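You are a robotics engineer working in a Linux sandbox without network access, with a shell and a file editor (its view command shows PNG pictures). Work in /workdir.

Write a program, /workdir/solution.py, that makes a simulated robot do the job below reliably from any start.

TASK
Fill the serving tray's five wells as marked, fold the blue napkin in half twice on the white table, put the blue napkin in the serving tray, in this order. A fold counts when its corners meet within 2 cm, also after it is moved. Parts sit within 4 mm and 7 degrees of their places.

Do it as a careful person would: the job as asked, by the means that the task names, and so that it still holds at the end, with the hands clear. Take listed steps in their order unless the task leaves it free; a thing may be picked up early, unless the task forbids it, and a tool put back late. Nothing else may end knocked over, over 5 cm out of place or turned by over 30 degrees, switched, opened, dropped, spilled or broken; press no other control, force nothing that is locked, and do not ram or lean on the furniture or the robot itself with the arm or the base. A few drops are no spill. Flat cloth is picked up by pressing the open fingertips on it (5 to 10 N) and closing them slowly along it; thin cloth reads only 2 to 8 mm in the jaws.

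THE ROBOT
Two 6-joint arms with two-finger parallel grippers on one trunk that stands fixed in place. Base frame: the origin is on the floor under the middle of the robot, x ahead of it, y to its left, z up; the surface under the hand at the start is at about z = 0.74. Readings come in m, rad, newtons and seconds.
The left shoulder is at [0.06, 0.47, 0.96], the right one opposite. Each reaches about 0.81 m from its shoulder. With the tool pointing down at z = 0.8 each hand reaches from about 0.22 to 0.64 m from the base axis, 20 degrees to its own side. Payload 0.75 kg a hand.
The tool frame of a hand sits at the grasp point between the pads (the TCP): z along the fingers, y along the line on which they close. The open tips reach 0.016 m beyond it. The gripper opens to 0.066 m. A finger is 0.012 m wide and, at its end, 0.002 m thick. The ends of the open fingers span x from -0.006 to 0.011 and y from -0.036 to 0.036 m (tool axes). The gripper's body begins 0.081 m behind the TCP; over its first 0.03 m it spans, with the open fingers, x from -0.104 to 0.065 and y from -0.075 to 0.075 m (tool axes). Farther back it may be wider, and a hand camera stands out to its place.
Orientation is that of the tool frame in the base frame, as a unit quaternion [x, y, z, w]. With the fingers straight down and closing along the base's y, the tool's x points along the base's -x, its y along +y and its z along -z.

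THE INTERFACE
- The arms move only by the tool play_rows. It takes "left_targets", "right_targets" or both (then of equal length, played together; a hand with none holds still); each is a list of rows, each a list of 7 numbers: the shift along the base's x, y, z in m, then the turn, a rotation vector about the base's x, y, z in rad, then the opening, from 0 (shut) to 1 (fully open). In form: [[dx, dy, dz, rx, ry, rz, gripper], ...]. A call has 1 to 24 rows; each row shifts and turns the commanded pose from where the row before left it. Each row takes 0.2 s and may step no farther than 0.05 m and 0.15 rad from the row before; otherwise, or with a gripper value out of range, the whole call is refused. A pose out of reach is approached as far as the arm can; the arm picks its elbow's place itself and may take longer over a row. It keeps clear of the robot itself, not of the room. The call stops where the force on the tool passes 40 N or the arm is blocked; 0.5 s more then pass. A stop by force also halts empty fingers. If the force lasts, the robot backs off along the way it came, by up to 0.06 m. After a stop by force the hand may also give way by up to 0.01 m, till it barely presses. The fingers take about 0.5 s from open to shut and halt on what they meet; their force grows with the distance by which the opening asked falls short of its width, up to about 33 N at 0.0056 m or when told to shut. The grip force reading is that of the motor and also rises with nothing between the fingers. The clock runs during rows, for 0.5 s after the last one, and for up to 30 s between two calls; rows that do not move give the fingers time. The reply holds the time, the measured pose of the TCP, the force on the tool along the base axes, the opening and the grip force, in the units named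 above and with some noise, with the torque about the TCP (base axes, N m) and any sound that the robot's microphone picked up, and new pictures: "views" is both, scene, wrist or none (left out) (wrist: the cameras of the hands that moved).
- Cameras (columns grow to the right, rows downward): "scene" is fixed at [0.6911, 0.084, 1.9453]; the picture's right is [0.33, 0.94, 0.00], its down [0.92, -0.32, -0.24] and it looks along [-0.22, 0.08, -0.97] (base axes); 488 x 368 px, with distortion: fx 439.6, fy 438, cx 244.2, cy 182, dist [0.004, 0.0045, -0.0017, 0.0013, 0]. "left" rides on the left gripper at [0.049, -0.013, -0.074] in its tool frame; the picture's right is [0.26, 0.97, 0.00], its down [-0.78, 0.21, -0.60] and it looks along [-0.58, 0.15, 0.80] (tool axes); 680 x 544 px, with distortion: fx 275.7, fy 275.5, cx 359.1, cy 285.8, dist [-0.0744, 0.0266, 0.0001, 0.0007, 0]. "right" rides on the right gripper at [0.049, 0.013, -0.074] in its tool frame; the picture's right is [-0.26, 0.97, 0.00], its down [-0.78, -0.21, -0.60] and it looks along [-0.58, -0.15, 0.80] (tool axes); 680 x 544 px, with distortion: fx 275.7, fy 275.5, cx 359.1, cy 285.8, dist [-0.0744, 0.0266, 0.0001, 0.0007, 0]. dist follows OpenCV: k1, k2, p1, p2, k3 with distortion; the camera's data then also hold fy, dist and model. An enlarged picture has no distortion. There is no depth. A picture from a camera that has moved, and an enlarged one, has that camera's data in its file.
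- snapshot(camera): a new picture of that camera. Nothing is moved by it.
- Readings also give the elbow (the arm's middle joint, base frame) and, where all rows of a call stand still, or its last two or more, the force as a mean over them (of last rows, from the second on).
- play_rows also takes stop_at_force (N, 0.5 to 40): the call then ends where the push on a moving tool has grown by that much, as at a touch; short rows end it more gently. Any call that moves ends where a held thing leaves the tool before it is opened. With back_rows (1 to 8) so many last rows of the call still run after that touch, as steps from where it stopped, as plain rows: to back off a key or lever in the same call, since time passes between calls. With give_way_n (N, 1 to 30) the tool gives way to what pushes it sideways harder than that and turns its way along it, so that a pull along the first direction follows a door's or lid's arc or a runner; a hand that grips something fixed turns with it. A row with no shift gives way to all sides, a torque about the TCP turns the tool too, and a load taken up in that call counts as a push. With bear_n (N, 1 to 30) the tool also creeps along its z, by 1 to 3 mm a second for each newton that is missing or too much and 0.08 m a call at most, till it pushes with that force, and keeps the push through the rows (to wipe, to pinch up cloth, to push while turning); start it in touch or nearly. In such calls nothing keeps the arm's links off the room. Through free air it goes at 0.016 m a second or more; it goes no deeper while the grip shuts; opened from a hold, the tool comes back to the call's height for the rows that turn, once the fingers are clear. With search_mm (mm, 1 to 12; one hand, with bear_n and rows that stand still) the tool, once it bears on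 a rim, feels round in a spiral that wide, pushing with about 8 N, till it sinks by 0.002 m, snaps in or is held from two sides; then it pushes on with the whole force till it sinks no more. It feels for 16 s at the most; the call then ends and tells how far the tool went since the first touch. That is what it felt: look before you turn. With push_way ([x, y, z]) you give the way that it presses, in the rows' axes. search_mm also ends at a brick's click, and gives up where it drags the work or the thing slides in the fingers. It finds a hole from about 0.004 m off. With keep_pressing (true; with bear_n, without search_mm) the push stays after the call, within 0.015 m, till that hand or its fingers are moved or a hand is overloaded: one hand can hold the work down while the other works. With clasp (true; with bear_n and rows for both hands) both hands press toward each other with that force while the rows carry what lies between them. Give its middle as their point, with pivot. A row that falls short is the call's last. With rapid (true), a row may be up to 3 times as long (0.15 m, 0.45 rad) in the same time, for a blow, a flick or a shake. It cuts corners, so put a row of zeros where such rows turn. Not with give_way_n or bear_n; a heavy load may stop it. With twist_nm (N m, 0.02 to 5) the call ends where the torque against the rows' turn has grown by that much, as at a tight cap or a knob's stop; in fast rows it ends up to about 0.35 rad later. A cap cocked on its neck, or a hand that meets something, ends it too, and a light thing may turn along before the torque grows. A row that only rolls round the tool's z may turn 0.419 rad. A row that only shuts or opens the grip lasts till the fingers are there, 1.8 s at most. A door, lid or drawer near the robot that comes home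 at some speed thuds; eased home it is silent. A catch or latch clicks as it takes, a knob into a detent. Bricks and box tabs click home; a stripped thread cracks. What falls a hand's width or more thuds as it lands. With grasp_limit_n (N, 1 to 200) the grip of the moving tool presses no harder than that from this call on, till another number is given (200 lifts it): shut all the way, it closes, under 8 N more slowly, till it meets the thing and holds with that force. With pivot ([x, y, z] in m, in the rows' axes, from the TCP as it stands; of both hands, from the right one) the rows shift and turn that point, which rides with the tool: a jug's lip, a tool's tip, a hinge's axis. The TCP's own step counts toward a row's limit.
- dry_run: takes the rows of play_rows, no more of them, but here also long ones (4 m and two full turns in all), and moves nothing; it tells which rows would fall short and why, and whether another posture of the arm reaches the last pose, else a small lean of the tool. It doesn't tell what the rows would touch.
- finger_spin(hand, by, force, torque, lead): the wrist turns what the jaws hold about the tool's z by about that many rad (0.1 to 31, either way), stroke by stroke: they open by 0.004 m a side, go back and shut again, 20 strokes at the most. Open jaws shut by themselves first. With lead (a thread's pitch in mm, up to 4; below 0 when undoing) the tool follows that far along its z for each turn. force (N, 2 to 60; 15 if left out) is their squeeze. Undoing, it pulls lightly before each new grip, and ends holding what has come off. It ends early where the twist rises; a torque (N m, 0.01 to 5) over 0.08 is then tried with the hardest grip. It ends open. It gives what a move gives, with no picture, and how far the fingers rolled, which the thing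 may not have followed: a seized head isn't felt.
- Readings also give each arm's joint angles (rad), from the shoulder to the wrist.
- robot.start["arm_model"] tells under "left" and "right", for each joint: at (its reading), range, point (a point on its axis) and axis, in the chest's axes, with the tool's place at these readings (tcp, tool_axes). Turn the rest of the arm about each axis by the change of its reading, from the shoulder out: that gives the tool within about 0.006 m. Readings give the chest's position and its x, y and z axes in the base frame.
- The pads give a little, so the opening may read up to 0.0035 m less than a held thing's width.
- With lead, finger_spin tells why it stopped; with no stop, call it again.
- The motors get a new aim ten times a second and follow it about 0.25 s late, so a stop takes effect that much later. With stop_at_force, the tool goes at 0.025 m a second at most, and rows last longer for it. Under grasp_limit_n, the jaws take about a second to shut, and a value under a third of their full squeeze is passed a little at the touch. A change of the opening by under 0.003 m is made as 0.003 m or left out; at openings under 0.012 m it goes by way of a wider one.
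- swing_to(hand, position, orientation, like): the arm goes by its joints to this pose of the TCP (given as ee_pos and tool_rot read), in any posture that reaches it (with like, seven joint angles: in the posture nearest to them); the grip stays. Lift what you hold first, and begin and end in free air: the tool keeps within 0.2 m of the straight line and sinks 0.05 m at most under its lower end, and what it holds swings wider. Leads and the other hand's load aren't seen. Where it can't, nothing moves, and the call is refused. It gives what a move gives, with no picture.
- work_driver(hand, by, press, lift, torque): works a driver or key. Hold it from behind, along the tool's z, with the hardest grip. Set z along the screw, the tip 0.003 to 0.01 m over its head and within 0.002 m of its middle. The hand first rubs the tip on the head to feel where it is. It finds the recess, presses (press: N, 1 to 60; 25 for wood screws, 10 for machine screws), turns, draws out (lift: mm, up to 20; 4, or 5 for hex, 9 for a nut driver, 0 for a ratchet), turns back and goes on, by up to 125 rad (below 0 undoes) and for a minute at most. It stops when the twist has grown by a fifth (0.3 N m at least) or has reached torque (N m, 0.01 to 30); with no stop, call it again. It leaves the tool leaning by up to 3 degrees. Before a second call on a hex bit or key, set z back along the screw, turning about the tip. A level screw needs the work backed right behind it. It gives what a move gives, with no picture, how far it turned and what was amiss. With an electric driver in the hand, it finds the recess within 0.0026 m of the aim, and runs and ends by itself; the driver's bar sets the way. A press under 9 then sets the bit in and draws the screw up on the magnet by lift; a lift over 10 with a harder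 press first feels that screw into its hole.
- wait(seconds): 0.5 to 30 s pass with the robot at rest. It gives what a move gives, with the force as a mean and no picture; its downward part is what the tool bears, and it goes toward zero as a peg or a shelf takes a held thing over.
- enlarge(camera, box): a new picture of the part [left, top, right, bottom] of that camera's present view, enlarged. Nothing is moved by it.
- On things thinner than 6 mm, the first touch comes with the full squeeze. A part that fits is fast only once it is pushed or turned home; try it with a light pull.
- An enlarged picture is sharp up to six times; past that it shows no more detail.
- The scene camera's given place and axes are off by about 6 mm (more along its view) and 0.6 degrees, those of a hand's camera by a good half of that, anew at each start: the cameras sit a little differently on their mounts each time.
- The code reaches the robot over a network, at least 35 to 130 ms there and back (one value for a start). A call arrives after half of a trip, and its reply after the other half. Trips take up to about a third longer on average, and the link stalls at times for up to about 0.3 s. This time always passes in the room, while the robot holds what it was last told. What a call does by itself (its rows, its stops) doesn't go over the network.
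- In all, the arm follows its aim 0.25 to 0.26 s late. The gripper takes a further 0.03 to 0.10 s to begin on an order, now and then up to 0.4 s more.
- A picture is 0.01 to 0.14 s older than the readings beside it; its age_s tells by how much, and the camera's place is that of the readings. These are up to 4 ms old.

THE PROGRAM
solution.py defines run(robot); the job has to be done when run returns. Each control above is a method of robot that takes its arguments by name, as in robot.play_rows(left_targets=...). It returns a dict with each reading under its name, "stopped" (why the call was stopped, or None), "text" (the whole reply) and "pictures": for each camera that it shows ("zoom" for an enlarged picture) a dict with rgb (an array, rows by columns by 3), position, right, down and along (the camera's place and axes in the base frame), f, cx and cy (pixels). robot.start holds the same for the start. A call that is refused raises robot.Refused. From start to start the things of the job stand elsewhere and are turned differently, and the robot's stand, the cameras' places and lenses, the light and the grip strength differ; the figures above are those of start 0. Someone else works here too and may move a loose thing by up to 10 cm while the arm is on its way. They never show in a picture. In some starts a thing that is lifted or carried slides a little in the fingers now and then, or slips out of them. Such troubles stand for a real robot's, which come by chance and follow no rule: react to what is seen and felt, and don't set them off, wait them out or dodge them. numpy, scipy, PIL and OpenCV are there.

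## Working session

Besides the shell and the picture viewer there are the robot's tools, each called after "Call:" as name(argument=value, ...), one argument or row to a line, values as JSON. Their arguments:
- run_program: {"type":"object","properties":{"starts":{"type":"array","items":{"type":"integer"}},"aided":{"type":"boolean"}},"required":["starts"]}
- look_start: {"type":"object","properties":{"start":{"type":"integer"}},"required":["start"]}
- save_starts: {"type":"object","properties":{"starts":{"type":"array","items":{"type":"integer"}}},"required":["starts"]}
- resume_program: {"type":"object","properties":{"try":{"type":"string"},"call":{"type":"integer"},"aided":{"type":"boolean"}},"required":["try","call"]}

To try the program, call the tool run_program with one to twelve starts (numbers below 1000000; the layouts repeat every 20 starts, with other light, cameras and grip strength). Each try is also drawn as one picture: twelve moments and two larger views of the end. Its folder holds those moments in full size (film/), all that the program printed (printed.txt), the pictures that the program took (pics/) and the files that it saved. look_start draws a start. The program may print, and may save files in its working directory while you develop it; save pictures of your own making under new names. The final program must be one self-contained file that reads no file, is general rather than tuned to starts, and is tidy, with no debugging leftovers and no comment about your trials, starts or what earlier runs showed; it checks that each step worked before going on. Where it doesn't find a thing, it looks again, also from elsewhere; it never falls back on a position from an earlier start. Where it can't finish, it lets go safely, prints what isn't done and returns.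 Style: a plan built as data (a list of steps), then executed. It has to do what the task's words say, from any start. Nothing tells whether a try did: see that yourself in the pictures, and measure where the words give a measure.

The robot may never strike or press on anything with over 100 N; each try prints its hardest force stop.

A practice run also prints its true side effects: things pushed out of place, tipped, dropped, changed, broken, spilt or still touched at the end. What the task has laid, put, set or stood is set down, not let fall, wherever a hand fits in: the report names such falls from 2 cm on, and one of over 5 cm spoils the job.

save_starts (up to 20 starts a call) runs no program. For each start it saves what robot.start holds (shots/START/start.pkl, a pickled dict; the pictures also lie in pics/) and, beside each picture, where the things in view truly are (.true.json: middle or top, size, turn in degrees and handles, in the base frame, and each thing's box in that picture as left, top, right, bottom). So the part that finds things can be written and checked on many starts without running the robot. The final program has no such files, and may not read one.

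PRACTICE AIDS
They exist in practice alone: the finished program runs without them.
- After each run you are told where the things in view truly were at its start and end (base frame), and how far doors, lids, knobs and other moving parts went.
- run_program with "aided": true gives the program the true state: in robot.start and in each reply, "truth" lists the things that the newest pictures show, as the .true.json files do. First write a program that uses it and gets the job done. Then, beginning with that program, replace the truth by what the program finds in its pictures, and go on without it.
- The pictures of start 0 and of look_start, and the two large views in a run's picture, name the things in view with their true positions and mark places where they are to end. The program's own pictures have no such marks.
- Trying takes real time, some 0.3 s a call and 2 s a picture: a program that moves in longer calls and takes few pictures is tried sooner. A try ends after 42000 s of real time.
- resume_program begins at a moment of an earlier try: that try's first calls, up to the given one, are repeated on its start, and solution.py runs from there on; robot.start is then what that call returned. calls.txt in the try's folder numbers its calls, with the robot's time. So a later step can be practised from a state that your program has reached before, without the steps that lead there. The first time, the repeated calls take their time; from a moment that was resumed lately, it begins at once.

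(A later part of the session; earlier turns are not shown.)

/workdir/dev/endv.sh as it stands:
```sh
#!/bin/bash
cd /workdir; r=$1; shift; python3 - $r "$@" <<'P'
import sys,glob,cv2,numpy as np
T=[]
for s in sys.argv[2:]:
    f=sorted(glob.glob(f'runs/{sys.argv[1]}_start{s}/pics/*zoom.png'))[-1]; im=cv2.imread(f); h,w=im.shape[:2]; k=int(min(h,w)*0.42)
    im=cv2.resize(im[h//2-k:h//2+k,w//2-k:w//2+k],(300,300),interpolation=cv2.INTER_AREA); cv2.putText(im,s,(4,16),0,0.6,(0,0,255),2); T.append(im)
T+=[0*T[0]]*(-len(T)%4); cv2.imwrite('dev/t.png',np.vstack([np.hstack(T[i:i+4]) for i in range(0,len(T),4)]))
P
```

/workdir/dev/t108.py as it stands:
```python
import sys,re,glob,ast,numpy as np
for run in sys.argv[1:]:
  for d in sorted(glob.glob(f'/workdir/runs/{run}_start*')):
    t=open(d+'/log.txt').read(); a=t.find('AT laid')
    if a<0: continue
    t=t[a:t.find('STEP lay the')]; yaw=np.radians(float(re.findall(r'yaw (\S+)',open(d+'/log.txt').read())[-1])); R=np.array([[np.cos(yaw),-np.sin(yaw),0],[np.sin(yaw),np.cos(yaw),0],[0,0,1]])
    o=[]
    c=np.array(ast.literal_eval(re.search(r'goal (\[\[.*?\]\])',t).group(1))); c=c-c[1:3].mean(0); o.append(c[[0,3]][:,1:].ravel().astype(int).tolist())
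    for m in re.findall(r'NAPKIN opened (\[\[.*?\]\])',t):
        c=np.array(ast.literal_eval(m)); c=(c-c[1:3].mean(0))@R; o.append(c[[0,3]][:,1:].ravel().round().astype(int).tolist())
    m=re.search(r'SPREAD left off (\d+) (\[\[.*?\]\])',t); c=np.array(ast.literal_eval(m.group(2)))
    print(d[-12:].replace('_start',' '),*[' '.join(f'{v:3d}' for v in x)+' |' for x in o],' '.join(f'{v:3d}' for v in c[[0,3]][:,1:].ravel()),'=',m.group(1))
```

View /workdir/dev/t.png

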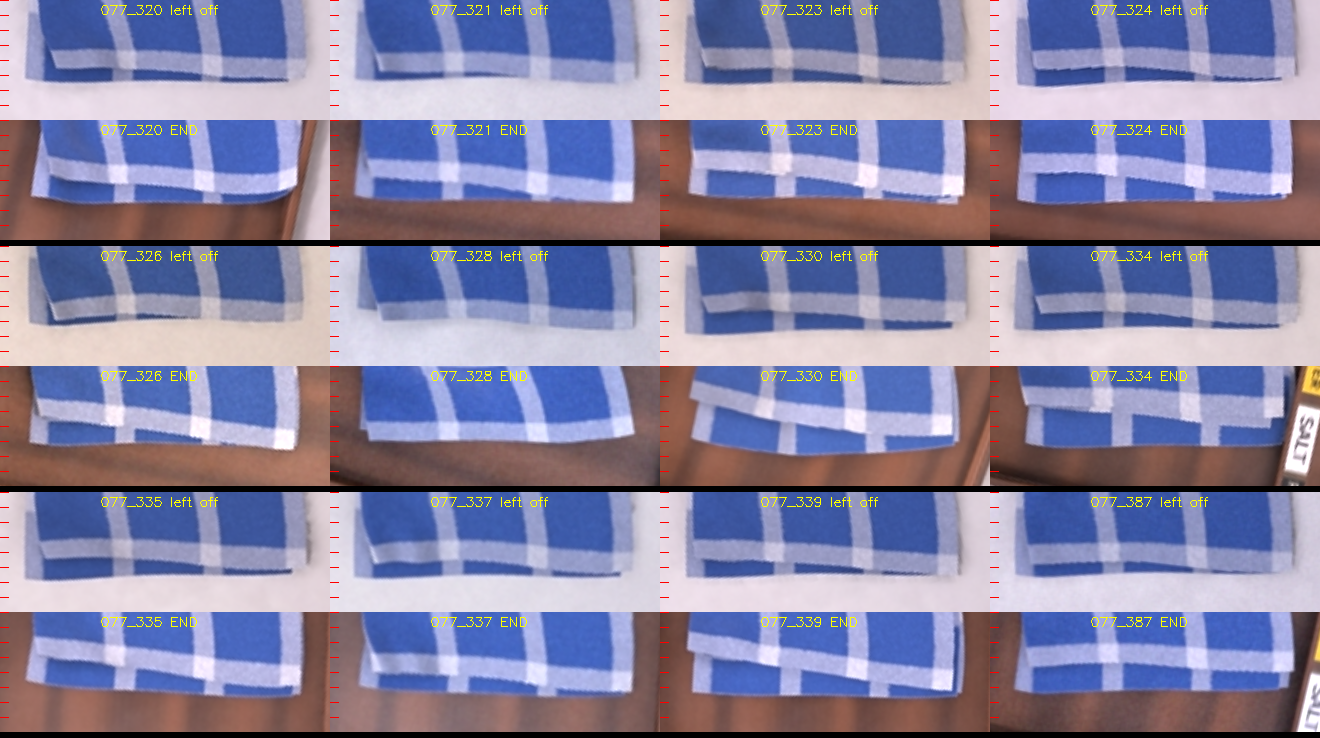

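```bash
cd /workdir; python3 dev/t108.py 083; sed -n '/STEP lay the/,$p' runs/083_start354/log.txt | grep -E "bearings|pressed|closed|stack|TROUBLE" | cut -c1-200; python3 dev/t110.py $(ls -d runs/083_* | grep -v 354 | sed 's/runs.//;s/start//'); cp dev/t.png dev/t2.png; dev/endv.sh 083 340 345 351 357
```

```text
083 340  65  27  56  31 |  64  28  56  31 |   2   1   1   1 |   2   2   1   2 = 10
083 342  61  30  56  32 |  61  30  55  32 |  -4   1  -5   1 |  -4   2  -5   2 = 13
083 345  73  16  57  27 |  72  16  57  28 |  65  20  52  22 | -21   2 -21   1 = 25
083 349  66  25  55  32 |  66  25  54  32 |   2   0   1   1 |   2   1   1   2 = 13
083 351  65  27  56  31 |  64  27  55  31 |   2   0   1   1 |   2   1   1   2 = 12
083 352  61  25  54  30 |  61  25  52  31 |   2   1   0   1 |   2   2   0   2 = 11
083 353  67  28  59  32 |  65  28  58  32 |   3   2   2   0 |   3   3   2   2 = 13
083 354  73  19  56  31 |  72  19  56  31 |  69  17  51  26 | -18   2 -19   1 = 22
083 356  66  18  56  29 |  66  18  55  30 |   7   2   5   2 |   7   4   5   4 = 13
083 357  68  23  60  28 |  67  23  59  27 |  63  27  52  25 | -19   1 -19   1 = 23
083 358  73  17  47  32 |  72  17  47  32 |   4   0   1   0 |   4   1   1   1 = 17
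083 407  59  28  53  31 |  58  28  52  31 |   1   0  -2   1 |   1   1  -2   2 = 14
    stack [467, -17] [183, 181] 14.931411657767757
    bearings left 35 0.3 3.3 [ 4.5  5.8 -0.2  2.   0.8  5.6] [3.3 4.3 1.4]
    stack [467, -17] [182, 180] 14.93139799738942
    bearings left 15 0.12 2.4 [ 4.2  3.3  0.3  0.9 -0.7  5.4] [3.  2.5 1.3]
    stack [466, -16] [182, 180] 14.03628804628091
    bearings left 27 0.23 3.0 [ 5.6  3.6 -0.4  1.6  0.5  4.9] [4.1 2.7 1.2]
    stack [467, -17] [182, 180] 14.958636791799433
    bearings left 22 0.19 2.6 [ 5.   3.   0.1  1.  -0.2  4.1] [3.6 2.3 1. ]
TROUBLE the folded napkin is not caught
```

View /workdir/dev/t2.png

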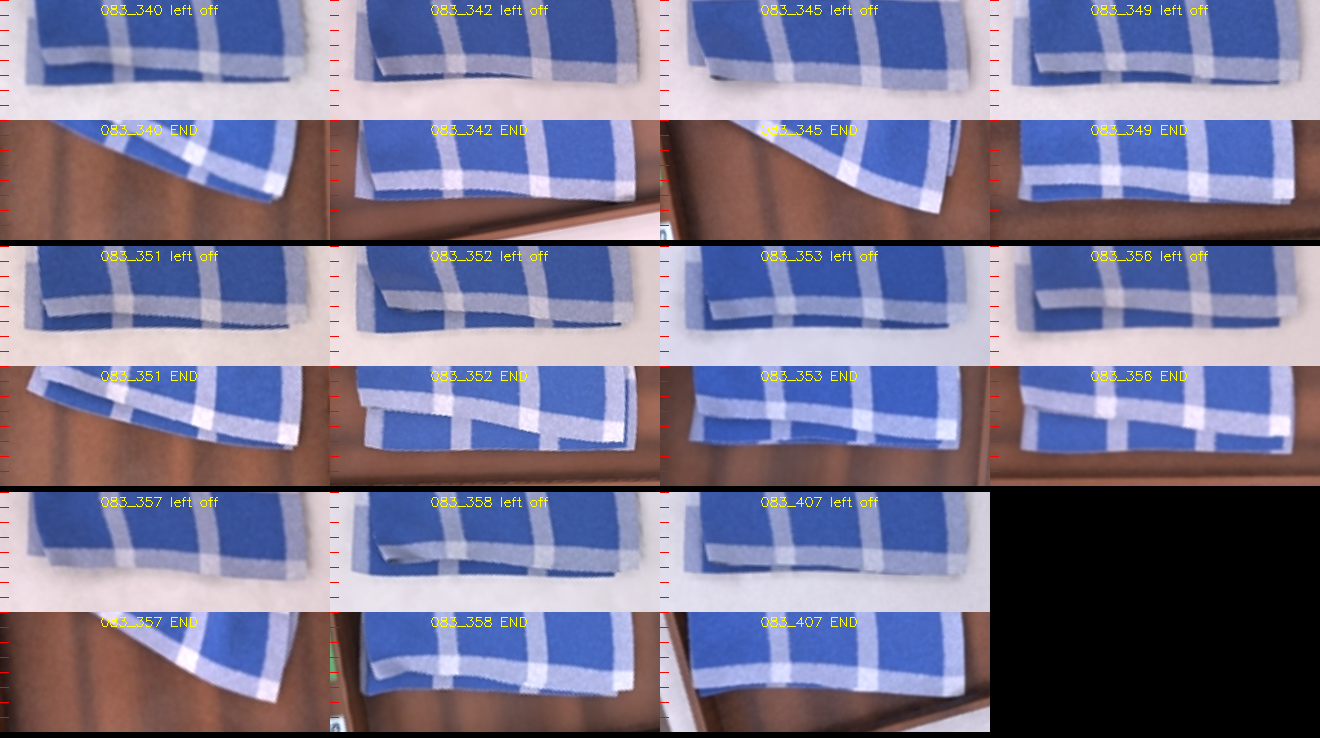

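View /workdir/dev/t.png

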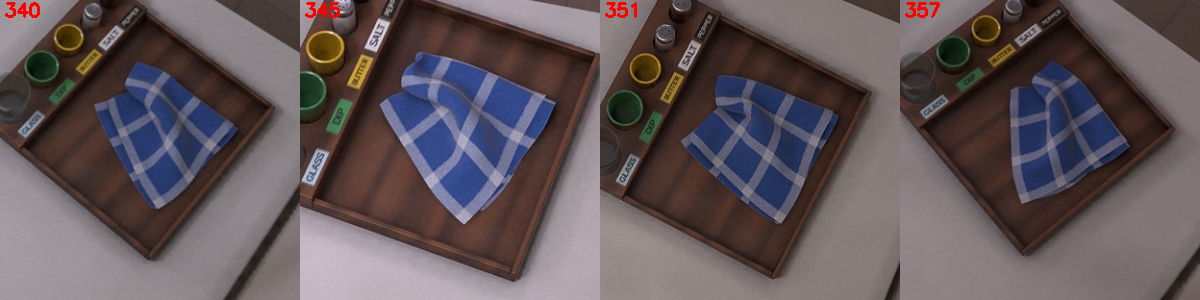

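```bash
cd /workdir && ls src dev/*.sh && cat dev/V.json && cat dev/build.sh && cat dev/e22.py && cat dev/e34.py && wc -l src/*
```

```text
dev/build.sh
dev/endv.sh

src:
a_geom.py
b_arm.py
c_cloth_see.py
d_tray_see.py
e_fill.py
f_fold.py
g_carry.py
z_dev.py
{"dx":-0.003,"dy":-0.008,"tows":6,"lead":0.01}
#!/bin/bash
cd /workdir; cat src/[a-y]_*.py src/z_dev.py "$@" > solution.py; python3 -m py_compile solution.py && python3 -c "
import runpy; m=runpy.run_path('solution.py'); assert 'run' in m and 'trial' in m; print('built')"
def nip_trial(body, tray, weave):
    V["depths"] = V["depths"][:V.get("tries", 1)]
    try: take_closed_corner(body, weave); print("CAUGHT", round(1e3 * body.right.width, 1))
    except Trouble as t: print("MISSED", t)
def trial(robot): drive(robot, lambda s: {})
def trial(robot): drive(robot, lambda s: {"lead": (0.010, 0.017)[s % 2], "kind": ("l10", "l17")[s % 2]})
   252 src/a_geom.py
   431 src/b_arm.py
   170 src/c_cloth_see.py
   359 src/d_tray_see.py
   552 src/e_fill.py
   422 src/f_fold.py
   138 src/g_carry.py
   115 src/z_dev.py
  2439 total
```

```bash
cd /workdir && cat src/f_fold.py
```

```text
# ---------------------------------------------------------------- taking hold of cloth

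# A pinch: the tool's pose and opening as the fingertips meet the table, and its pose at each width while they shut.
Pinch = namedtuple("Pinch", "tool opening at")


def astride(arm, point, yaw, opening, spare=0.012):
    """A pinch in which both fingers gather the cloth toward the point between them."""
    tool = tip_at(point, pointing_down(yaw))
    tool = arm.leaning(tool, tool[:3, 1], spare)
    return Pinch(tool, opening, lambda width: tool)


def nip(anchor, outward, opening, axes, tilt, lag):
    """A pinch in which one finger stays on the cloth at the anchor and the other one sweeps the border up against it.

    The hand tilts, so that the sweeping finger keeps to the bare table.
    """
    tilted = turn(np.cross(UP, outward) * tilt)

    def at(width):
        swept = width - lag * min(1, (opening - width) / 0.018)
        sweeper = on_table(anchor) + outward * swept + UP * 0.006 * abs(axes[2, 0])
        return tip_at(sweeper - tilted @ outward * width / 2, tilted @ axes[:3, :3])

    return Pinch(at(opening), opening, at)


def backed_off(arm, tool):
    return arm.leaning(raised(tool @ pose(-0.05 * UP), 0.045), tool[:3, 1], 0.006)


def lift_off(body, arms):
    body.move({arm: [raised(arm.tool, 0.025), backed_off(arm, arm.tool)] for arm in arms}, step=0.025)


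def press(body, edges, pinches, force, hover, tries=1, **options):
    """Presses the open fingertips on the cloth; False if the hand cameras do not find its edges where they were.

    With more than one try, a hand that lands off its place or with one finger higher is set down anew.
    """
    body.travel({arm: [cruising(arm, arm.tool), backed_off(arm, each.tool)] for arm, each in pinches.items()},
                {arm: each.opening for arm, each in pinches.items()}, views="wrist")
    goals = {}
    for arm, each in pinches.items():
        if arm.take_bearings(body.hand_view(arm), lambda eye: edges, 0.002 * (hover > 0.02)) is None:
            return False
        out = level(arm.bearing(each.tool[:3, 3]))
        give = np.r_[-(0.0004 + 0.00045 * force) * out, 0.009 * np.cross(UP, out)]
        goals[arm] = raised(nudged(each.tool, give, apply(each.tool, TIP)), hover)
    for left_over in range(tries)[::-1]:
        body.travel(goals)
        body.play({arm: [arm.reading_for(goal)] * (6 + int(hover / 0.003)) for arm, goal in goals.items()},
                  bear_n=force, push_way=DOWN, views="wrist", **options)
        for arm, goal in list(goals.items()):
            tool = pinches[arm].tool
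            error = np.r_[(apply(arm.tool, TIP) - apply(tool, TIP)) * [1, 1, 0], gap(tool, arm.tool)[3:]]
            note("pressed", arm.name, 1e3 * (apply(arm.tool, TIP) - apply(tool, TIP)), np.degrees(error[3:]))
            goals[arm] = nudged(goal, -0.8 * error, apply(goal, TIP))
            if abs(error[:3] @ tool[:3, 1]) < 0.002 and abs(error[3:] @ np.cross(UP, tool[:3, 1])) < 0.0095:
                del goals[arm]
        if not goals or not left_over:
            return True
        lift_off(body, goals)


def drag(body, edges, holds, shift, force):
    """Presses the open fingertips on the cloth and draws it along by the shift, or till it is taut."""
    if press(body, edges, holds, force, 0.012):
        ways = {arm: straight(arm.aim, pose(shift) @ arm.aim, 0.006) for arm in holds}
        body.play(ways, bear_n=force, push_way=DOWN)
        for arm, each in holds.items(): note("dragged", arm.name, 1e3 * (apply(arm.tool, TIP) - apply(each.tool, TIP)))
        lift_off(body, holds)


def pinch(body, edges, pinches, force, hover, tries=1, is_sound=lambda: True):
    """Shuts the pressed fingertips along the cloth; False, with the cloth let go, if a hold is empty or not sound."""
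    def sweep(shares):
        widths = {arm: np.r_[np.linspace(each.opening, 0.013, 11), np.zeros(4)][shares]
                  for arm, each in pinches.items()}
        ways = {arm: [nudged(arm.aim, gap(each.at(arm.opening), each.at(width))) for width in widths[arm]]
                for arm, each in pinches.items()}
        body.play(ways, widths, bear_n=force, push_way=DOWN, views="wrist")

    if not press(body, edges, pinches, force, hover, tries):
        return False
    sweep(np.arange(1, 15))
    for arm, each in pinches.items(): note("closed", arm.name, 1e3 * (apply(arm.tool, TIP) - apply(each.at(0), TIP)), np.degrees(gap(each.at(0), arm.tool)[3:]), "WIDTH", round(1e3 * arm.width, 1))
    nap("closed")
    missed = [arm for arm in pinches if arm.width < THINNEST_HOLD]
    if missed:
        lift_off(body, missed)
    elif is_sound():
        return True
    pinches = {arm: each for arm, each in pinches.items() if arm not in missed}
    if pinches:
        sweep(np.arange(10, -1, -1)); nap("undone")
        lift_off(body, pinches)
    return False


def check_hold(arms):
    if min(arm.width for arm in arms) < THINNEST_HOLD:
        raise Trouble("the napkin has slipped out of the fingers")


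def let_go(body, arm, outward, opening, way_off=((0, 0.03), (0, 0.08))):
    """Opens the hand so that the finger on the cloth's side stays and the held tail can fall outward.

    Then the hand leaves by these steps outward and up.
    """
    apart = arm.tool[:3, 1] * np.sign(arm.tool[:3, 1] @ outward)
    widths = np.linspace(0.014, opening, 4)
    tools = [pose(arm.tool[:3, 3] + apart * width / 2, arm.tool) for width in widths]
    body.play({arm: [arm.reading_for(tool) for tool in tools]}, {arm: widths}, views="wrist")
    nap("opened")
    away = [arm.leaning(pose(out * outward + height * UP) @ tools[-1], spare=0.004) for out, height in way_off]
    body.move({arm: away}, step=0.015, views="wrist")


# ---------------------------------------------------------------- the first fold

CREASE_X, HANGING = 0.364, 0.1575
SCOOP_WAYS = np.radians([-42, -50, -86])
SCOOP_LEAN, SCOOP_OPENING, SCOOP_HEIGHT, HOLD_LEAN = np.radians(57), 0.055, 0.005, np.radians(47)


def scooping(tip, way, lean, opening):
    """The tool with one finger under the other and the lower one's tip at this point, leant along the heading way."""
    tilt = turn(np.cross(level(way), UP) * lean)
    return tip_at(tip + tilt @ level(way) * opening / 2, tilt @ pointing_down(way - np.pi / 2))


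def lower_tip(arm):
    return apply(arm.tool, TIP - Y * arm.width / 2)


def draw_clear(body, tray, cloth):
    """Draws the open napkin to the right if it lies too near the tray for the left hand; True if it lay clear."""
    arm, (frame, _) = body.right, cloth.box()
    side = cloth.border(frame[:3, 3], frame[:3, 1])
    hand = apply(astride(body.left, side - 0.024 * frame[:3, 1], heading(-frame[:3, 1]), 0.05).tool, hand_points(0.05))
    for way in np.arange(0, 0.12, 0.01):
        if min(tray.clearance(points - way * Y) for points in (hand, cloth.outline)) > 0.018 + 0.015 * (way > 0):
            break
    note("draw clear", way)
    hold = astride(arm, cloth.border(frame[:3, 3], -frame[:3, 1]) + 0.035 * frame[:3, 1], heading(frame[:3, 1]), 0.062)
    if way:
        drag(body, cloth.edges, {arm: hold}, -(way + 0.008) * Y, 4)
    return not way


def gathered_evenly(body, before, frame):
    """False if the pinches have drawn in too much: what has slid under the fingers would shorten a layer."""
    with suppress(Trouble):
        after, ways = see_napkin(body, 0.0015), np.outer([-1, 1], frame[:3, 0])
        for middle in apply(frame, np.outer([0.155, -0.155], Y)):
            were, ends = np.array([[cloth.border(middle, way, 0.01) for way in ways] for cloth in (before, after)])
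            drawn = np.linalg.norm(ends - were, axis=1)[after.lightness_at(ends + 0.008 * ways) > 0.6]; say("GATHERED", ints(drawn))
            if drawn.max(initial=0) > 0.0295 or drawn.sum() > 0.046:
                return False
    return True


def smooth(body, cloth):
    """Draws one half of the open napkin away from the other, so that a ridge between them flattens out."""
    frame, _ = cloth.box()
    way = frame[:3, 0] * np.sign(0.46 - frame[0, 3])
    points = {arm: apply(frame, -0.145 * arm.hand * Y) + 0.08 * way for arm in body.arms.values()}
    holds = {arm: astride(arm, point, arm.bearing(point), 0.05, 0.06) for arm, point in points.items()}
    drag(body, cloth.edges, holds, 0.055 * way, 4); nap("smoothed")


def take_sides(body, tray, weave):
    """Pinches the open napkin at the middles of its left and right side; returns the two pinches."""
    rumpled = False
    for attempt in range(12):
        park(body, body.arms.values(), attempt % 2)
        try:
            cloth = see_napkin(body, 0.0015)
            if rumpled:
                rumpled = False
                smooth(body, cloth)
                continue
            if attempt < 3 and not draw_clear(body, tray, cloth):
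                continue
            weave.learn(cloth); map_truth(weave)
        except Trouble as t:
            note("take_sides", t)
            continue
        points = {body.left: weave.at(0.003, HALF_SIDE - 0.023), body.right: weave.at(0, 0.018 - HALF_SIDE)}
        line = points[body.left] - points[body.right]
        pinches = {arm: astride(arm, point, heading(line * arm.hand), 0.047) for arm, point in points.items()}
        if pinch(body, cloth.edges, pinches, 4, 0.01, 4,
                 lambda: attempt > 5 or gathered_evenly(body, cloth, weave.frame)):
            return pinches
        rumpled = True
    raise Trouble("the open napkin is not found or not caught")


def crease_end(arm, tray):
    """How far to the left the folded napkin can be held, with room for the hand to lie low along its end."""
    def hand(ahead, way, lean=SCOOP_LEAN, opening=SCOOP_OPENING):
        tool = scooping(np.array([CREASE_X + ahead, 0.17 * ahead, TABLE_Z + 0.004]), way, lean, opening)
        return apply(tool, np.r_[hand_points(opening), arm.wrist + grid(*[[-0.04, 0, 0.04]] * 3)])

    points = np.concatenate([hand(0, SCOOP_WAYS[0]), hand(0.04, SCOOP_WAYS[1]), hand(0.085, SCOOP_WAYS[1]),
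                             *[hand(0.13, way) for way in np.linspace(*SCOOP_WAYS[1:], 4)],
                             hand(0.13, SCOOP_WAYS[2], HOLD_LEAN, 0)])
    return next((y for y in np.arange(0.045, -0.04, -0.005) if tray.clearance(points + y * Y) > 0.016), -0.04)


def fold_once(body, tray, weave):
    """Hangs the napkin by the middles of its sides and lays it down doubled, with the crease toward the robot.

    The left hand turns its wrist over on the way, and stays with its lower finger under the crease's end.
    """
    left, right = body.left, body.right
    spots = {arm: each.tool for arm, each in take_sides(body, tray, weave).items()}
    origin = flat(apply(spots[left], TIP), heading(apply(spots[left], TIP) - apply(spots[right], TIP)) - np.pi / 2)
    left_y = crease_end(left, tray); note("left_y", left_y)

    def hands(frame):
        return {arm: arm.leaning(frame @ inverse(origin) @ spot, spare=0.012) for arm, spot in spots.items()}

    def above(ahead, height, roll=0.0):
        return pose([CREASE_X + ahead, left_y, TABLE_Z + height] + left.shift * [1, 1, 0], turn(-Y * roll))

    body.travel({arm: raised(arm.tool, 0.04) for arm in spots}, step=0.02)
    run = 1.18 * HANGING + 0.03
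    top, start = pose(origin[:3, 3] - 0.02 * X + UP * (HANGING + 0.024), origin), above(run, HANGING + 0.024, 0.13)
    frames = [between(origin, top, 0.5)] + [between(top, start, share) for share in np.linspace(0, 1, 5)]
    poses = [hands(frame) for frame in frames]
    body.move({arm: [each[arm] for each in poses] for arm in spots}, step=0.025, rest=2, views="wrist")
    nap("hanging")
    check_hold(spots)
    frames = [start]
    for frame in (above(run / 2 + 0.015, HANGING / 2 + 0.02, 0.2), above(0.03, 0.018, 0.26), above(0, 0.009, 0.26)):
        frames += straight(frames[-1], frame, 0.018)
    poses = [hands(frame) for frame in frames]
    tips = np.array([apply(each[left], TIP) for each in poses])
    last = left.reading_for(scooping(tips[-1], SCOOP_WAYS[0], np.radians(44), 0), -1)
    tips += np.linspace(apply(left.aim, TIP) - tips[0], apply(last, TIP) - tips[-1], len(tips))
    wrist = left.angles_for(last, -1)[3:]
    way = left.wrist_way(left.angles_for(left.aim), [wrist[0], 0.2, wrist[2]], [tips[0]] * 10)
    body.play({left: way + way[-1:]})
    over = left.wrist_way(left.angles_for(way[-1], 1), [wrist[0], -0.2, wrist[2]], [tips[0]] * 2)[-1]
    body.swing(left, over, -1)
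    way = left.wrist_way(left.angles_for(over, -1), wrist, tips[1:])
    body.play({left: way + way[-1:], right: [right.reading_for(each[right]) for each in poses[1:]]}, views="wrist")
    nap("laid")
    check_hold(spots)
    if left.angles[4] > 0:
        raise Trouble("the left wrist did not stay turned over")
    body.move({right: raised(right.tool, 0.003)}, {right: 0.02}, rest=1)
    away = [hands(above(*place))[right] for place in ((-0.022, 0.02, 0.13), (-0.03, 0.05), (-0.02, 0.1))]
    body.move({right: away}, step=0.025)
    strip = see_strip(body, weave)
    spread("fold1", weave.frame)
    borders = [strip.border(weave.at(0.06, y), way * weave.frame[:3, 0]) for y in (-0.14, 0.1) for way in (-1, 1)]
    sides = apply(inverse(weave.frame), borders)
    note("sides", ints(sides[:, 0]))
    if np.ptp(sides[:, 0]) > HALF_SIDE + 0.035:
        raise Trouble("the corners of the first fold do not meet")


def see_strip(body, weave):
    """Looks at the napkin folded once, with the right hand out of the way, and finds the frame of its upper layer."""
    for place in (0, 1):
        park(body, [body.right], place)
        try:
            strip = see_napkin(body, 0.0035)
            frame, sides = strip.box()
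            guess = frame @ pose([sides[0] / 2 - HALF_SIDE - 0.004, 0, 0])
            weave.follow(strip, guess, lambda threads: threads[:, 0] > 0.05)
            return strip
        except Trouble:
            if place:
                raise


def flat_edges(strip, weave, left_end):
    """The edges of the upper layer's squares where it lies flat, up to this far to the left."""
    local = apply(inverse(weave.frame), strip.edges.points)
    return strip.edges[(local[:, 0] > 0.04) & (local[:, 1] < left_end)]


# ---------------------------------------------------------------- the second fold

OPEN_TAIL = 0.036
NIP_DEPTHS, NIP_WAY, NIP_LEAN = (0.027, 0.032, 0.029, 0.036, 0.032, 0.04), np.radians(32), np.radians(44)

# Stretches of the way down as the end is laid over. A place tells how far short of its goal and how high the left hand
# is, then how far ahead of it and above it the right hand is. That one leaves slack, or the lower layer would turn.
LAY_OVER = (((0.145, 0.156, -0.011, -0.008), (0.052, 0.07, 0.0, 0.003)),
            ((0.027, 0.046, -0.002, 0.008),),
            ((0.002, 0.022, -0.004, 0.012), (-0.002, 0.014, -0.005, 0.014)))
WAY_OFF_CORNER = ((0.008, 0.008), (0.017, 0.018), (0.028, 0.03), (0.04, 0.05), (0.045, 0.08))


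def take_open_corner(body, tray, weave):
    """Slides the left hand's lower finger along under the strip's end and shuts on both layers near the open corner.

    The right hand holds the strip down meanwhile.
    """
    arm, opening = body.left, SCOOP_OPENING
    for _ in range(3):
        strip = see_strip(body, weave)
        pin = astride(body.right, weave.at(0.1, -0.03), heading(weave.frame[:3, 1]), 0.06)
        if press(body, flat_edges(strip, weave, 0.13), {body.right: pin}, 3, 0.012, keep_pressing=True):
            break
    frame = weave.frame
    first, (plough, last) = SCOOP_WAYS[0], SCOOP_WAYS[1:] + heading(frame[:3, 0])
    start = lower_tip(arm)
    low = on_table(start) + UP * SCOOP_HEIGHT + 0.006 * level(first)
    goal = weave.at(HALF_SIDE - 0.038, HALF_SIDE - 0.023) + UP * SCOOP_HEIGHT
    state("pinned", arm, low, frame)
    shares = np.linspace(0.2, 1, 5)
    tools = [scooping(start + (low - start) * share, first, np.radians(44 + 13 * share ** 2), opening * share)
             for share in shares]
    widths = [0.0, *np.maximum(opening * shares, 0.013)]
    body.play({arm: [arm.reading_for(tool) for tool in tools + tools[-1:]]}, {arm: widths}, views="wrist")
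    state("open", arm, low, frame)
    arm.correct()
    turned = low + 0.3 * (goal - low) + 0.35 * frame[:3, 1] * ((goal - low) @ frame[:3, 1])
    tools = [scooping(low + share * (turned - low), first + share * (plough - first), SCOOP_LEAN, opening)
             for share in shares]
    tools += [scooping(tip, plough, SCOOP_LEAN, opening) for tip in ((turned + goal) / 2, goal)]
    body.glide(arm, tools, 0.008, views="wrist")
    state("slid", arm, goal, frame)
    tools = [scooping(goal, way, SCOOP_LEAN, opening) for way in np.linspace(plough, last, 8)[1:]]
    body.glide(arm, tools, 0.01, views="wrist")
    state("round", arm, goal, frame)
    widths, shares = [*np.linspace(opening, 0.013, 5)[1:], 0.0, 0.0, 0.0], np.array([0.3, 0.55, 0.8, 1, 1, 1, 1])
    rises, leans = shares * (0.011 - SCOOP_HEIGHT), SCOOP_LEAN + shares * (HOLD_LEAN - SCOOP_LEAN)
    tools = [scooping(goal + UP * rise, last, lean, width) for rise, lean, width in zip(rises, leans, widths)]
    body.play({arm: [arm.reading_for(tool) for tool in tools]}, {arm: widths}, views="wrist")
    state("shut", arm, goal, frame)
    lift_off(body, [body.right])
    check_hold([arm])


def take_closed_corner(body, weave):
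    """Nips the crease's left end with the right hand; returns where the nipped place lay, and how far from the end."""
    arm = body.right
    for depth in NIP_DEPTHS:
        strip = see_strip(body, weave)
        across, along = weave.frame[:3, 0], weave.frame[:3, 1]
        anchor = strip.border(weave.at(0, HALF_SIDE - 0.045), -across) + 0.025 * across + (0.045 - depth) * along
        state("seen", body.left, weave.at(HALF_SIDE, HALF_SIDE), weave.frame)
        outward = level(heading(along) + NIP_WAY)
        hold = nip(anchor, outward, depth + 0.023, pointing_down(heading(outward) - np.pi / 2, NIP_LEAN), 0.035, 0.0035)
        if pinch(body, flat_edges(strip, weave, 0.12), {arm: hold}, 3, 0.016):
            hands(body)
            body.move({arm: tip_at(anchor + 0.004 * across + 0.04 * UP, hold.tool)}, step=0.015, rest=1, views="wrist")
            note("test lift", round(1e3 * arm.width, 1))
            if arm.width > THINNEST_HOLD + 0.0003:
                return anchor, depth
            body.move({arm: tip_at(anchor + 0.01 * UP, hold.tool)}, step=0.015)
            let_go(body, arm, outward, 0.04)
    raise Trouble("the napkin's closed corner is not caught")


def fold_again(body, tray, weave):
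    """Lifts the strip's left end by both corners, draws the strip along, and lays that end over on the other one."""
    left, right = body.left, body.right
    see_strip(body, weave)
    held = (weave.at(HALF_SIDE, HALF_SIDE) - apply(left.tool, TIP)) @ weave.frame[:3, :3]; note("held", ints(held))
    anchor, depth = take_closed_corner(body, weave)
    tips = {right: anchor, left: on_table(apply(left.tool, TIP))}
    across = weave.frame[:3, 0]
    origin = flat(tips[left], heading(across))
    holds = {arm: inverse(origin) @ tip_at(tip + (arm is right) * 0.002 * across, arm.tool)
             for arm, tip in tips.items()}

    def carry(frames, step, leads=((0, 0),) * 3, **options):
        """Takes both holds through the frames, the right one ahead and higher by the leads."""
        goals = {arm: [arm.leaning(frame @ pose(np.r_[0, -lead, rise] * (arm is right)) @ hold, spare=0.004)
                       for frame, (lead, rise) in zip(frames, leads)] for arm, hold in holds.items()}
        body.travel(goals, step=step, **options)
        hands(body)
        check_hold(holds)

    def laid(back, height):
        corner = flat(weave.at(HALF_SIDE, -HALF_SIDE), heading(weave.frame[:3, 0]))
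        return corner @ pose([-held[0] - V["dx"], OPEN_TAIL + back - V["dy"], height])

    carry([origin @ pose([0, 0, 0.05])], 0.02, views="wrist")
    top = pose([origin[0, 3], 0.14 + left.shift[1], TABLE_Z + 0.19])
    carry([origin @ pose([0, 0.01, 0.11]), top], 0.025, [(0, -0.008)] * 2, views="wrist")
    drawn = see_napkin(body, 0.0035)
    end = drawn.outline[drawn.outline[:, 1] < drawn.outline[:, 1].min() + 0.06]
    guess = flat([end[:, 0].max() - HALF_SIDE - 0.003, end[:, 1].min() + HALF_SIDE + 0.005], 0.0)
    weave.follow(drawn, guess, lambda threads: (threads[:, 0] > 0.05) & (threads[:, 1] < -0.06))
    state("drawn", left, weave.at(HALF_SIDE, -HALF_SIDE), weave.frame); note("yaw", np.degrees(heading(weave.frame[:3, 0])), np.degrees(heading(across)))
    holds[right][:2, 3] += [-0.005, depth - OPEN_TAIL - V["lead"] - apply(inverse(origin), anchor)[1]]
    for places, step in zip(LAY_OVER, (0.02, 0.012, 0.012)):
        carry([laid(*place[:2]) for place in places], step, [place[2:] for place in places], views="both")
    state("laid", left, weave.at(HALF_SIDE, -HALF_SIDE), weave.frame)
    let_go(body, right, -weave.frame[:3, 1], 0.044)
    park(body, [right])
    let_go(body, left, -weave.frame[:3, 1], 0.046, WAY_OFF_CORNER)
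    spread("left off", weave.frame)
    body.move({left: left.leaning(top @ holds[left], spare=0.004)})
    body.swing(left, left.reading_for(pose([0.36, 0.25, 1.0], pointing_down(-1.6)), 1), 1)
    see_square(body, 0.0)


def see_square(body, floor):
    """Looks at the napkin with the hands out of the way, and makes sure that it lies folded to a quarter."""
    for place in (0, 1):
        park(body, body.arms.values(), place)
        try:
            square = see_napkin(body, floor + 0.007); note("square", ints(square.box()[1]))
            if abs(square.box()[1] - HALF_SIDE).max() > 0.038:
                raise Trouble("the napkin does not lie folded with its corners together")
            return square
        except Trouble:
            if place:
                raise
```

```bash
cd /workdir && cat src/g_carry.py
```

```text
# ---------------------------------------------------------------- laying the napkin in the tray

CORNER_DEPTHS, TOWED_LENGTH = (0.032, 0.033, 0.037, 0.042), 0.135


def towing(start, end, sweep):
    """Frames for a hand that tows a flat thing from lying behind the frame start to lying behind the frame end.

    The smaller the sweep, the more of the turning is done at the two ends.
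    """
    tails = [apply(start, -TOWED_LENGTH * Y), apply(end, -(TOWED_LENGTH + sweep / 7) * Y)]
    curve = CubicHermiteSpline([0, 1], tails, [sweep * start[:3, 1], sweep * end[:3, 1]])
    frames = [start]
    for share in np.linspace(0, 1, 300):
        frame = flat(curve(share), heading(curve(share, 1)) - np.pi / 2) @ pose(TOWED_LENGTH * Y)
        if np.linalg.norm(frame[:3, 3] - frames[-1][:3, 3]) > 0.011:
            frames.append(frame)
    return frames[1:] + straight(frames[-1], end, 0.012)


def towing_heights(tray, frames):
    """How high the leading corner has to be at each frame for the napkin to pass over the rim and the parts."""
    ways = np.r_[0, np.cumsum(np.linalg.norm(np.diff([frame[:3, 3] for frame in frames], axis=0), axis=1))]
    needs = np.full(len(frames), 0.07)
    for index, frame in enumerate(frames):
        for part in tray.tops:
            aside, ahead, height = apply(inverse(frame), tray.top(part)[:3, 3])
            if abs(aside) < 0.1 + part.radius and abs(ahead + 0.02) < 0.04 + part.radius:
                needs[index] = max(needs[index], min(0.17, height + 0.04 + 0.7 * abs(aside)))
    heights = (needs - 0.7 * abs(ways - ways[:, None])).max(1)
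    return np.minimum(heights, np.minimum(0.035 + 1.2 * ways, FLOOR_TOP + 0.012 + 0.9 * (ways[-1] - ways)))


def crosses_wells(tray):
    """Whether the row of wells lies to the right of the bay, so that the napkin has to pass over it."""
    return tray.frame[1, 1] < -np.sqrt(0.5)


def passes_glass(tray):
    """Whether the row of wells lies on the near side, so that the napkin has to go round the tall glass."""
    return tray.frame[0, 1] < -np.sqrt(0.5)


def bay_frame(tray):
    """The frame of the napkin's place in the tray, with y along the diagonal on which it comes in."""
    yaw = wrap(4 * heading(tray.frame[:3, 0])) / 4 + np.pi / 4 * (1 if passes_glass(tray) else -1)
    return flat(apply(tray.frame, BAY_MIDDLE), yaw)


def lay_in_tray(body, tray):
    """Nips the folded napkin where all its layers join, lifts that corner and tows the rest after it into the tray."""
    arm = body.left
    for depth in CORNER_DEPTHS:
        tray.survey(body)
        square = see_square(body, 0.0); spread("before carry")
        frame, _ = square.box(); note("stack", ints(frame[:2, 3]), ints(square.box()[1]), np.degrees(heading(frame[:3, 0])))
        ahead = unit(frame[:3, 1] - frame[:3, 0])
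        anchor = square.border(frame[:3, 3], ahead, 0.02) - depth * ahead
        hold = nip(anchor, ahead, depth + 0.018, astride(arm, anchor, heading(ahead) - np.pi / 2, 0).tool, 0.157, 0.005)
        if pinch(body, square.edges[(square.edges.points - anchor) @ ahead < -0.01], {arm: hold}, 4, 0.022):
            break
    else:
        raise Trouble("the folded napkin is not caught")
    start = flat(apply(arm.tool, TIP), heading(ahead) - np.pi / 2)
    sweep, veer = (0.14, 0.12) if passes_glass(tray) else (0.28, 0.04)
    frames = towing(start, bay_frame(tray) @ pose(Y * ((anchor - frame[:3, 3]) @ ahead), turn(-UP * veer)), sweep)
    tools = [arm.leaning(tip_at(apply(each, UP * height), each @ pose(axes=pointing_down(0))), spare=0.008)
             for each, height in zip(frames, towing_heights(tray, frames))]
    note("room", round(1e3 * min(tray.clearance(apply(tool, hand_points(0))) for tool in tools[:-3])), ints(towing_heights(tray, frames).max()))
    tools = [raised(arm.tool, 0.02)] + tools; towed(arm, start, 0)
    for way in np.array_split(np.arange(len(tools)), V["tows"]):
        body.travel({arm: [tools[index] for index in way]}, step=0.02, views="wrist"); towed(arm, frames[way[-1] - 1], way[-1])
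        check_hold([arm])
    let_go(body, arm, frames[-1][:3, 1], 0.04)


def straighten(body, tray, part):
    """If the napkin has left the shaker leaning in its well, closes the fingers loosely round it, which rights it."""
    if not crosses_wells(tray):
        return
    arm, top, way = body.left, tray.seat(part), -tray.frame[:3, 1]
    tools = [holding(part, top, pointing_down(heading(way) + side * np.pi / 2)) for side in (-1, 1)]
    tool = arm.leaning(min(tools, key=lambda tool: abs(arm.angles_for(tool)[5])), way, 0.012)
    aside = pose(0.01 * way) @ tool
    for _ in range(3):
        body.travel({arm: [cruising(arm, arm.tool), cruising(arm, tool), raised(aside, 0.045)]},
                    {arm: FULL_OPENING}, views="wrist")
        view = tray.look(body, arm) or body.hand_view(arm); say("UPRIGHT?", part.name, [round(refine_top(view, part, top, np.eye(6)[:2], 0.003, m)[1], 2) for m in (top_match, close_match)], TRUTH and [t["tilt"] for n, t in TRUTH.items() if n.endswith(part.name) and "tilt" in t])
        if refine_top(view, part, top, np.eye(6)[:2], 0.003, close_match)[1] > FAIR_MATCH:
            return
        body.travel({arm: aside}, step=0.012)
        body.travel({arm: tool}, {arm: 2 * part.radius + 0.003}, step=0.003, views="wrist")
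        body.grip({arm: wide_opening(part)}, rows=2)


def check_tray(body, tray):
    """Looks whether the parts are still in their wells and the napkin lies flat within the rim."""
    tray.survey(body)
    square = see_square(body, FLOOR_TOP); spread("END")
    local = apply(inverse(tray.frame), square.outline) - BAY_MIDDLE
    say("FINAL seated", len(tray.seated), "margins", ints(BAY_HALF + local.min(0)[:2]), ints(BAY_HALF - local.max(0)[:2]), "sides", ints(square.box()[1]), "off", ints((square.box()[0][:3, 3] - bay_frame(tray)[:3, 3]) @ bay_frame(tray)[:3, :2]), "turn", round(np.degrees(wrap(4 * (heading(square.box()[0][:3, 0]) - heading(tray.frame[:3, 0]))) / 4)))
    if len(tray.seated) < len(PARTS):
        raise Trouble("a part has left its well")
    if (abs(local[:, :2]) - BAY_HALF).max() > 0.015:
        raise Trouble("the napkin lies over the tray's rim")


# ---------------------------------------------------------------- the plan

Step = namedtuple("Step", "what action things")


def make_plan():
    weave = Weave()
    return [Step("find the tray and its parts", get_bearings, ()),
            *[Step(f"stand the {part.name} in its well", fill_well, (part,)) for part in PARTS],
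            Step("fold the napkin in half", fold_once, (weave,)),
            Step("take the folded napkin's open corner", take_open_corner, (weave,)),
            Step("fold the napkin in half again", fold_again, (weave,)),
            Step("lay the napkin in the tray", lay_in_tray, ()),
            *[Step(f"see that the {part.name} still stands upright", straighten, (part,)) for part in (SALT, PEPPER)],
            Step("check the filled tray", check_tray, ())]


def run(robot):
    """Works through the plan; whatever stops a step, the hands let go and what is left undone is printed."""
    body, tray, plan = Body(robot), Tray(), make_plan()
    for index, step in enumerate(plan):
        try:
            step.action(body, tray, *step.things)
        except Exception as trouble:
            print(f"Stopped: {trouble}.\nNot done: {'; '.join(each.what for each in plan[index:])}.")
            with suppress(Trouble, robot.Refused):
                stand_down(body)
            return
        print(f"Done: {step.what}.")
```

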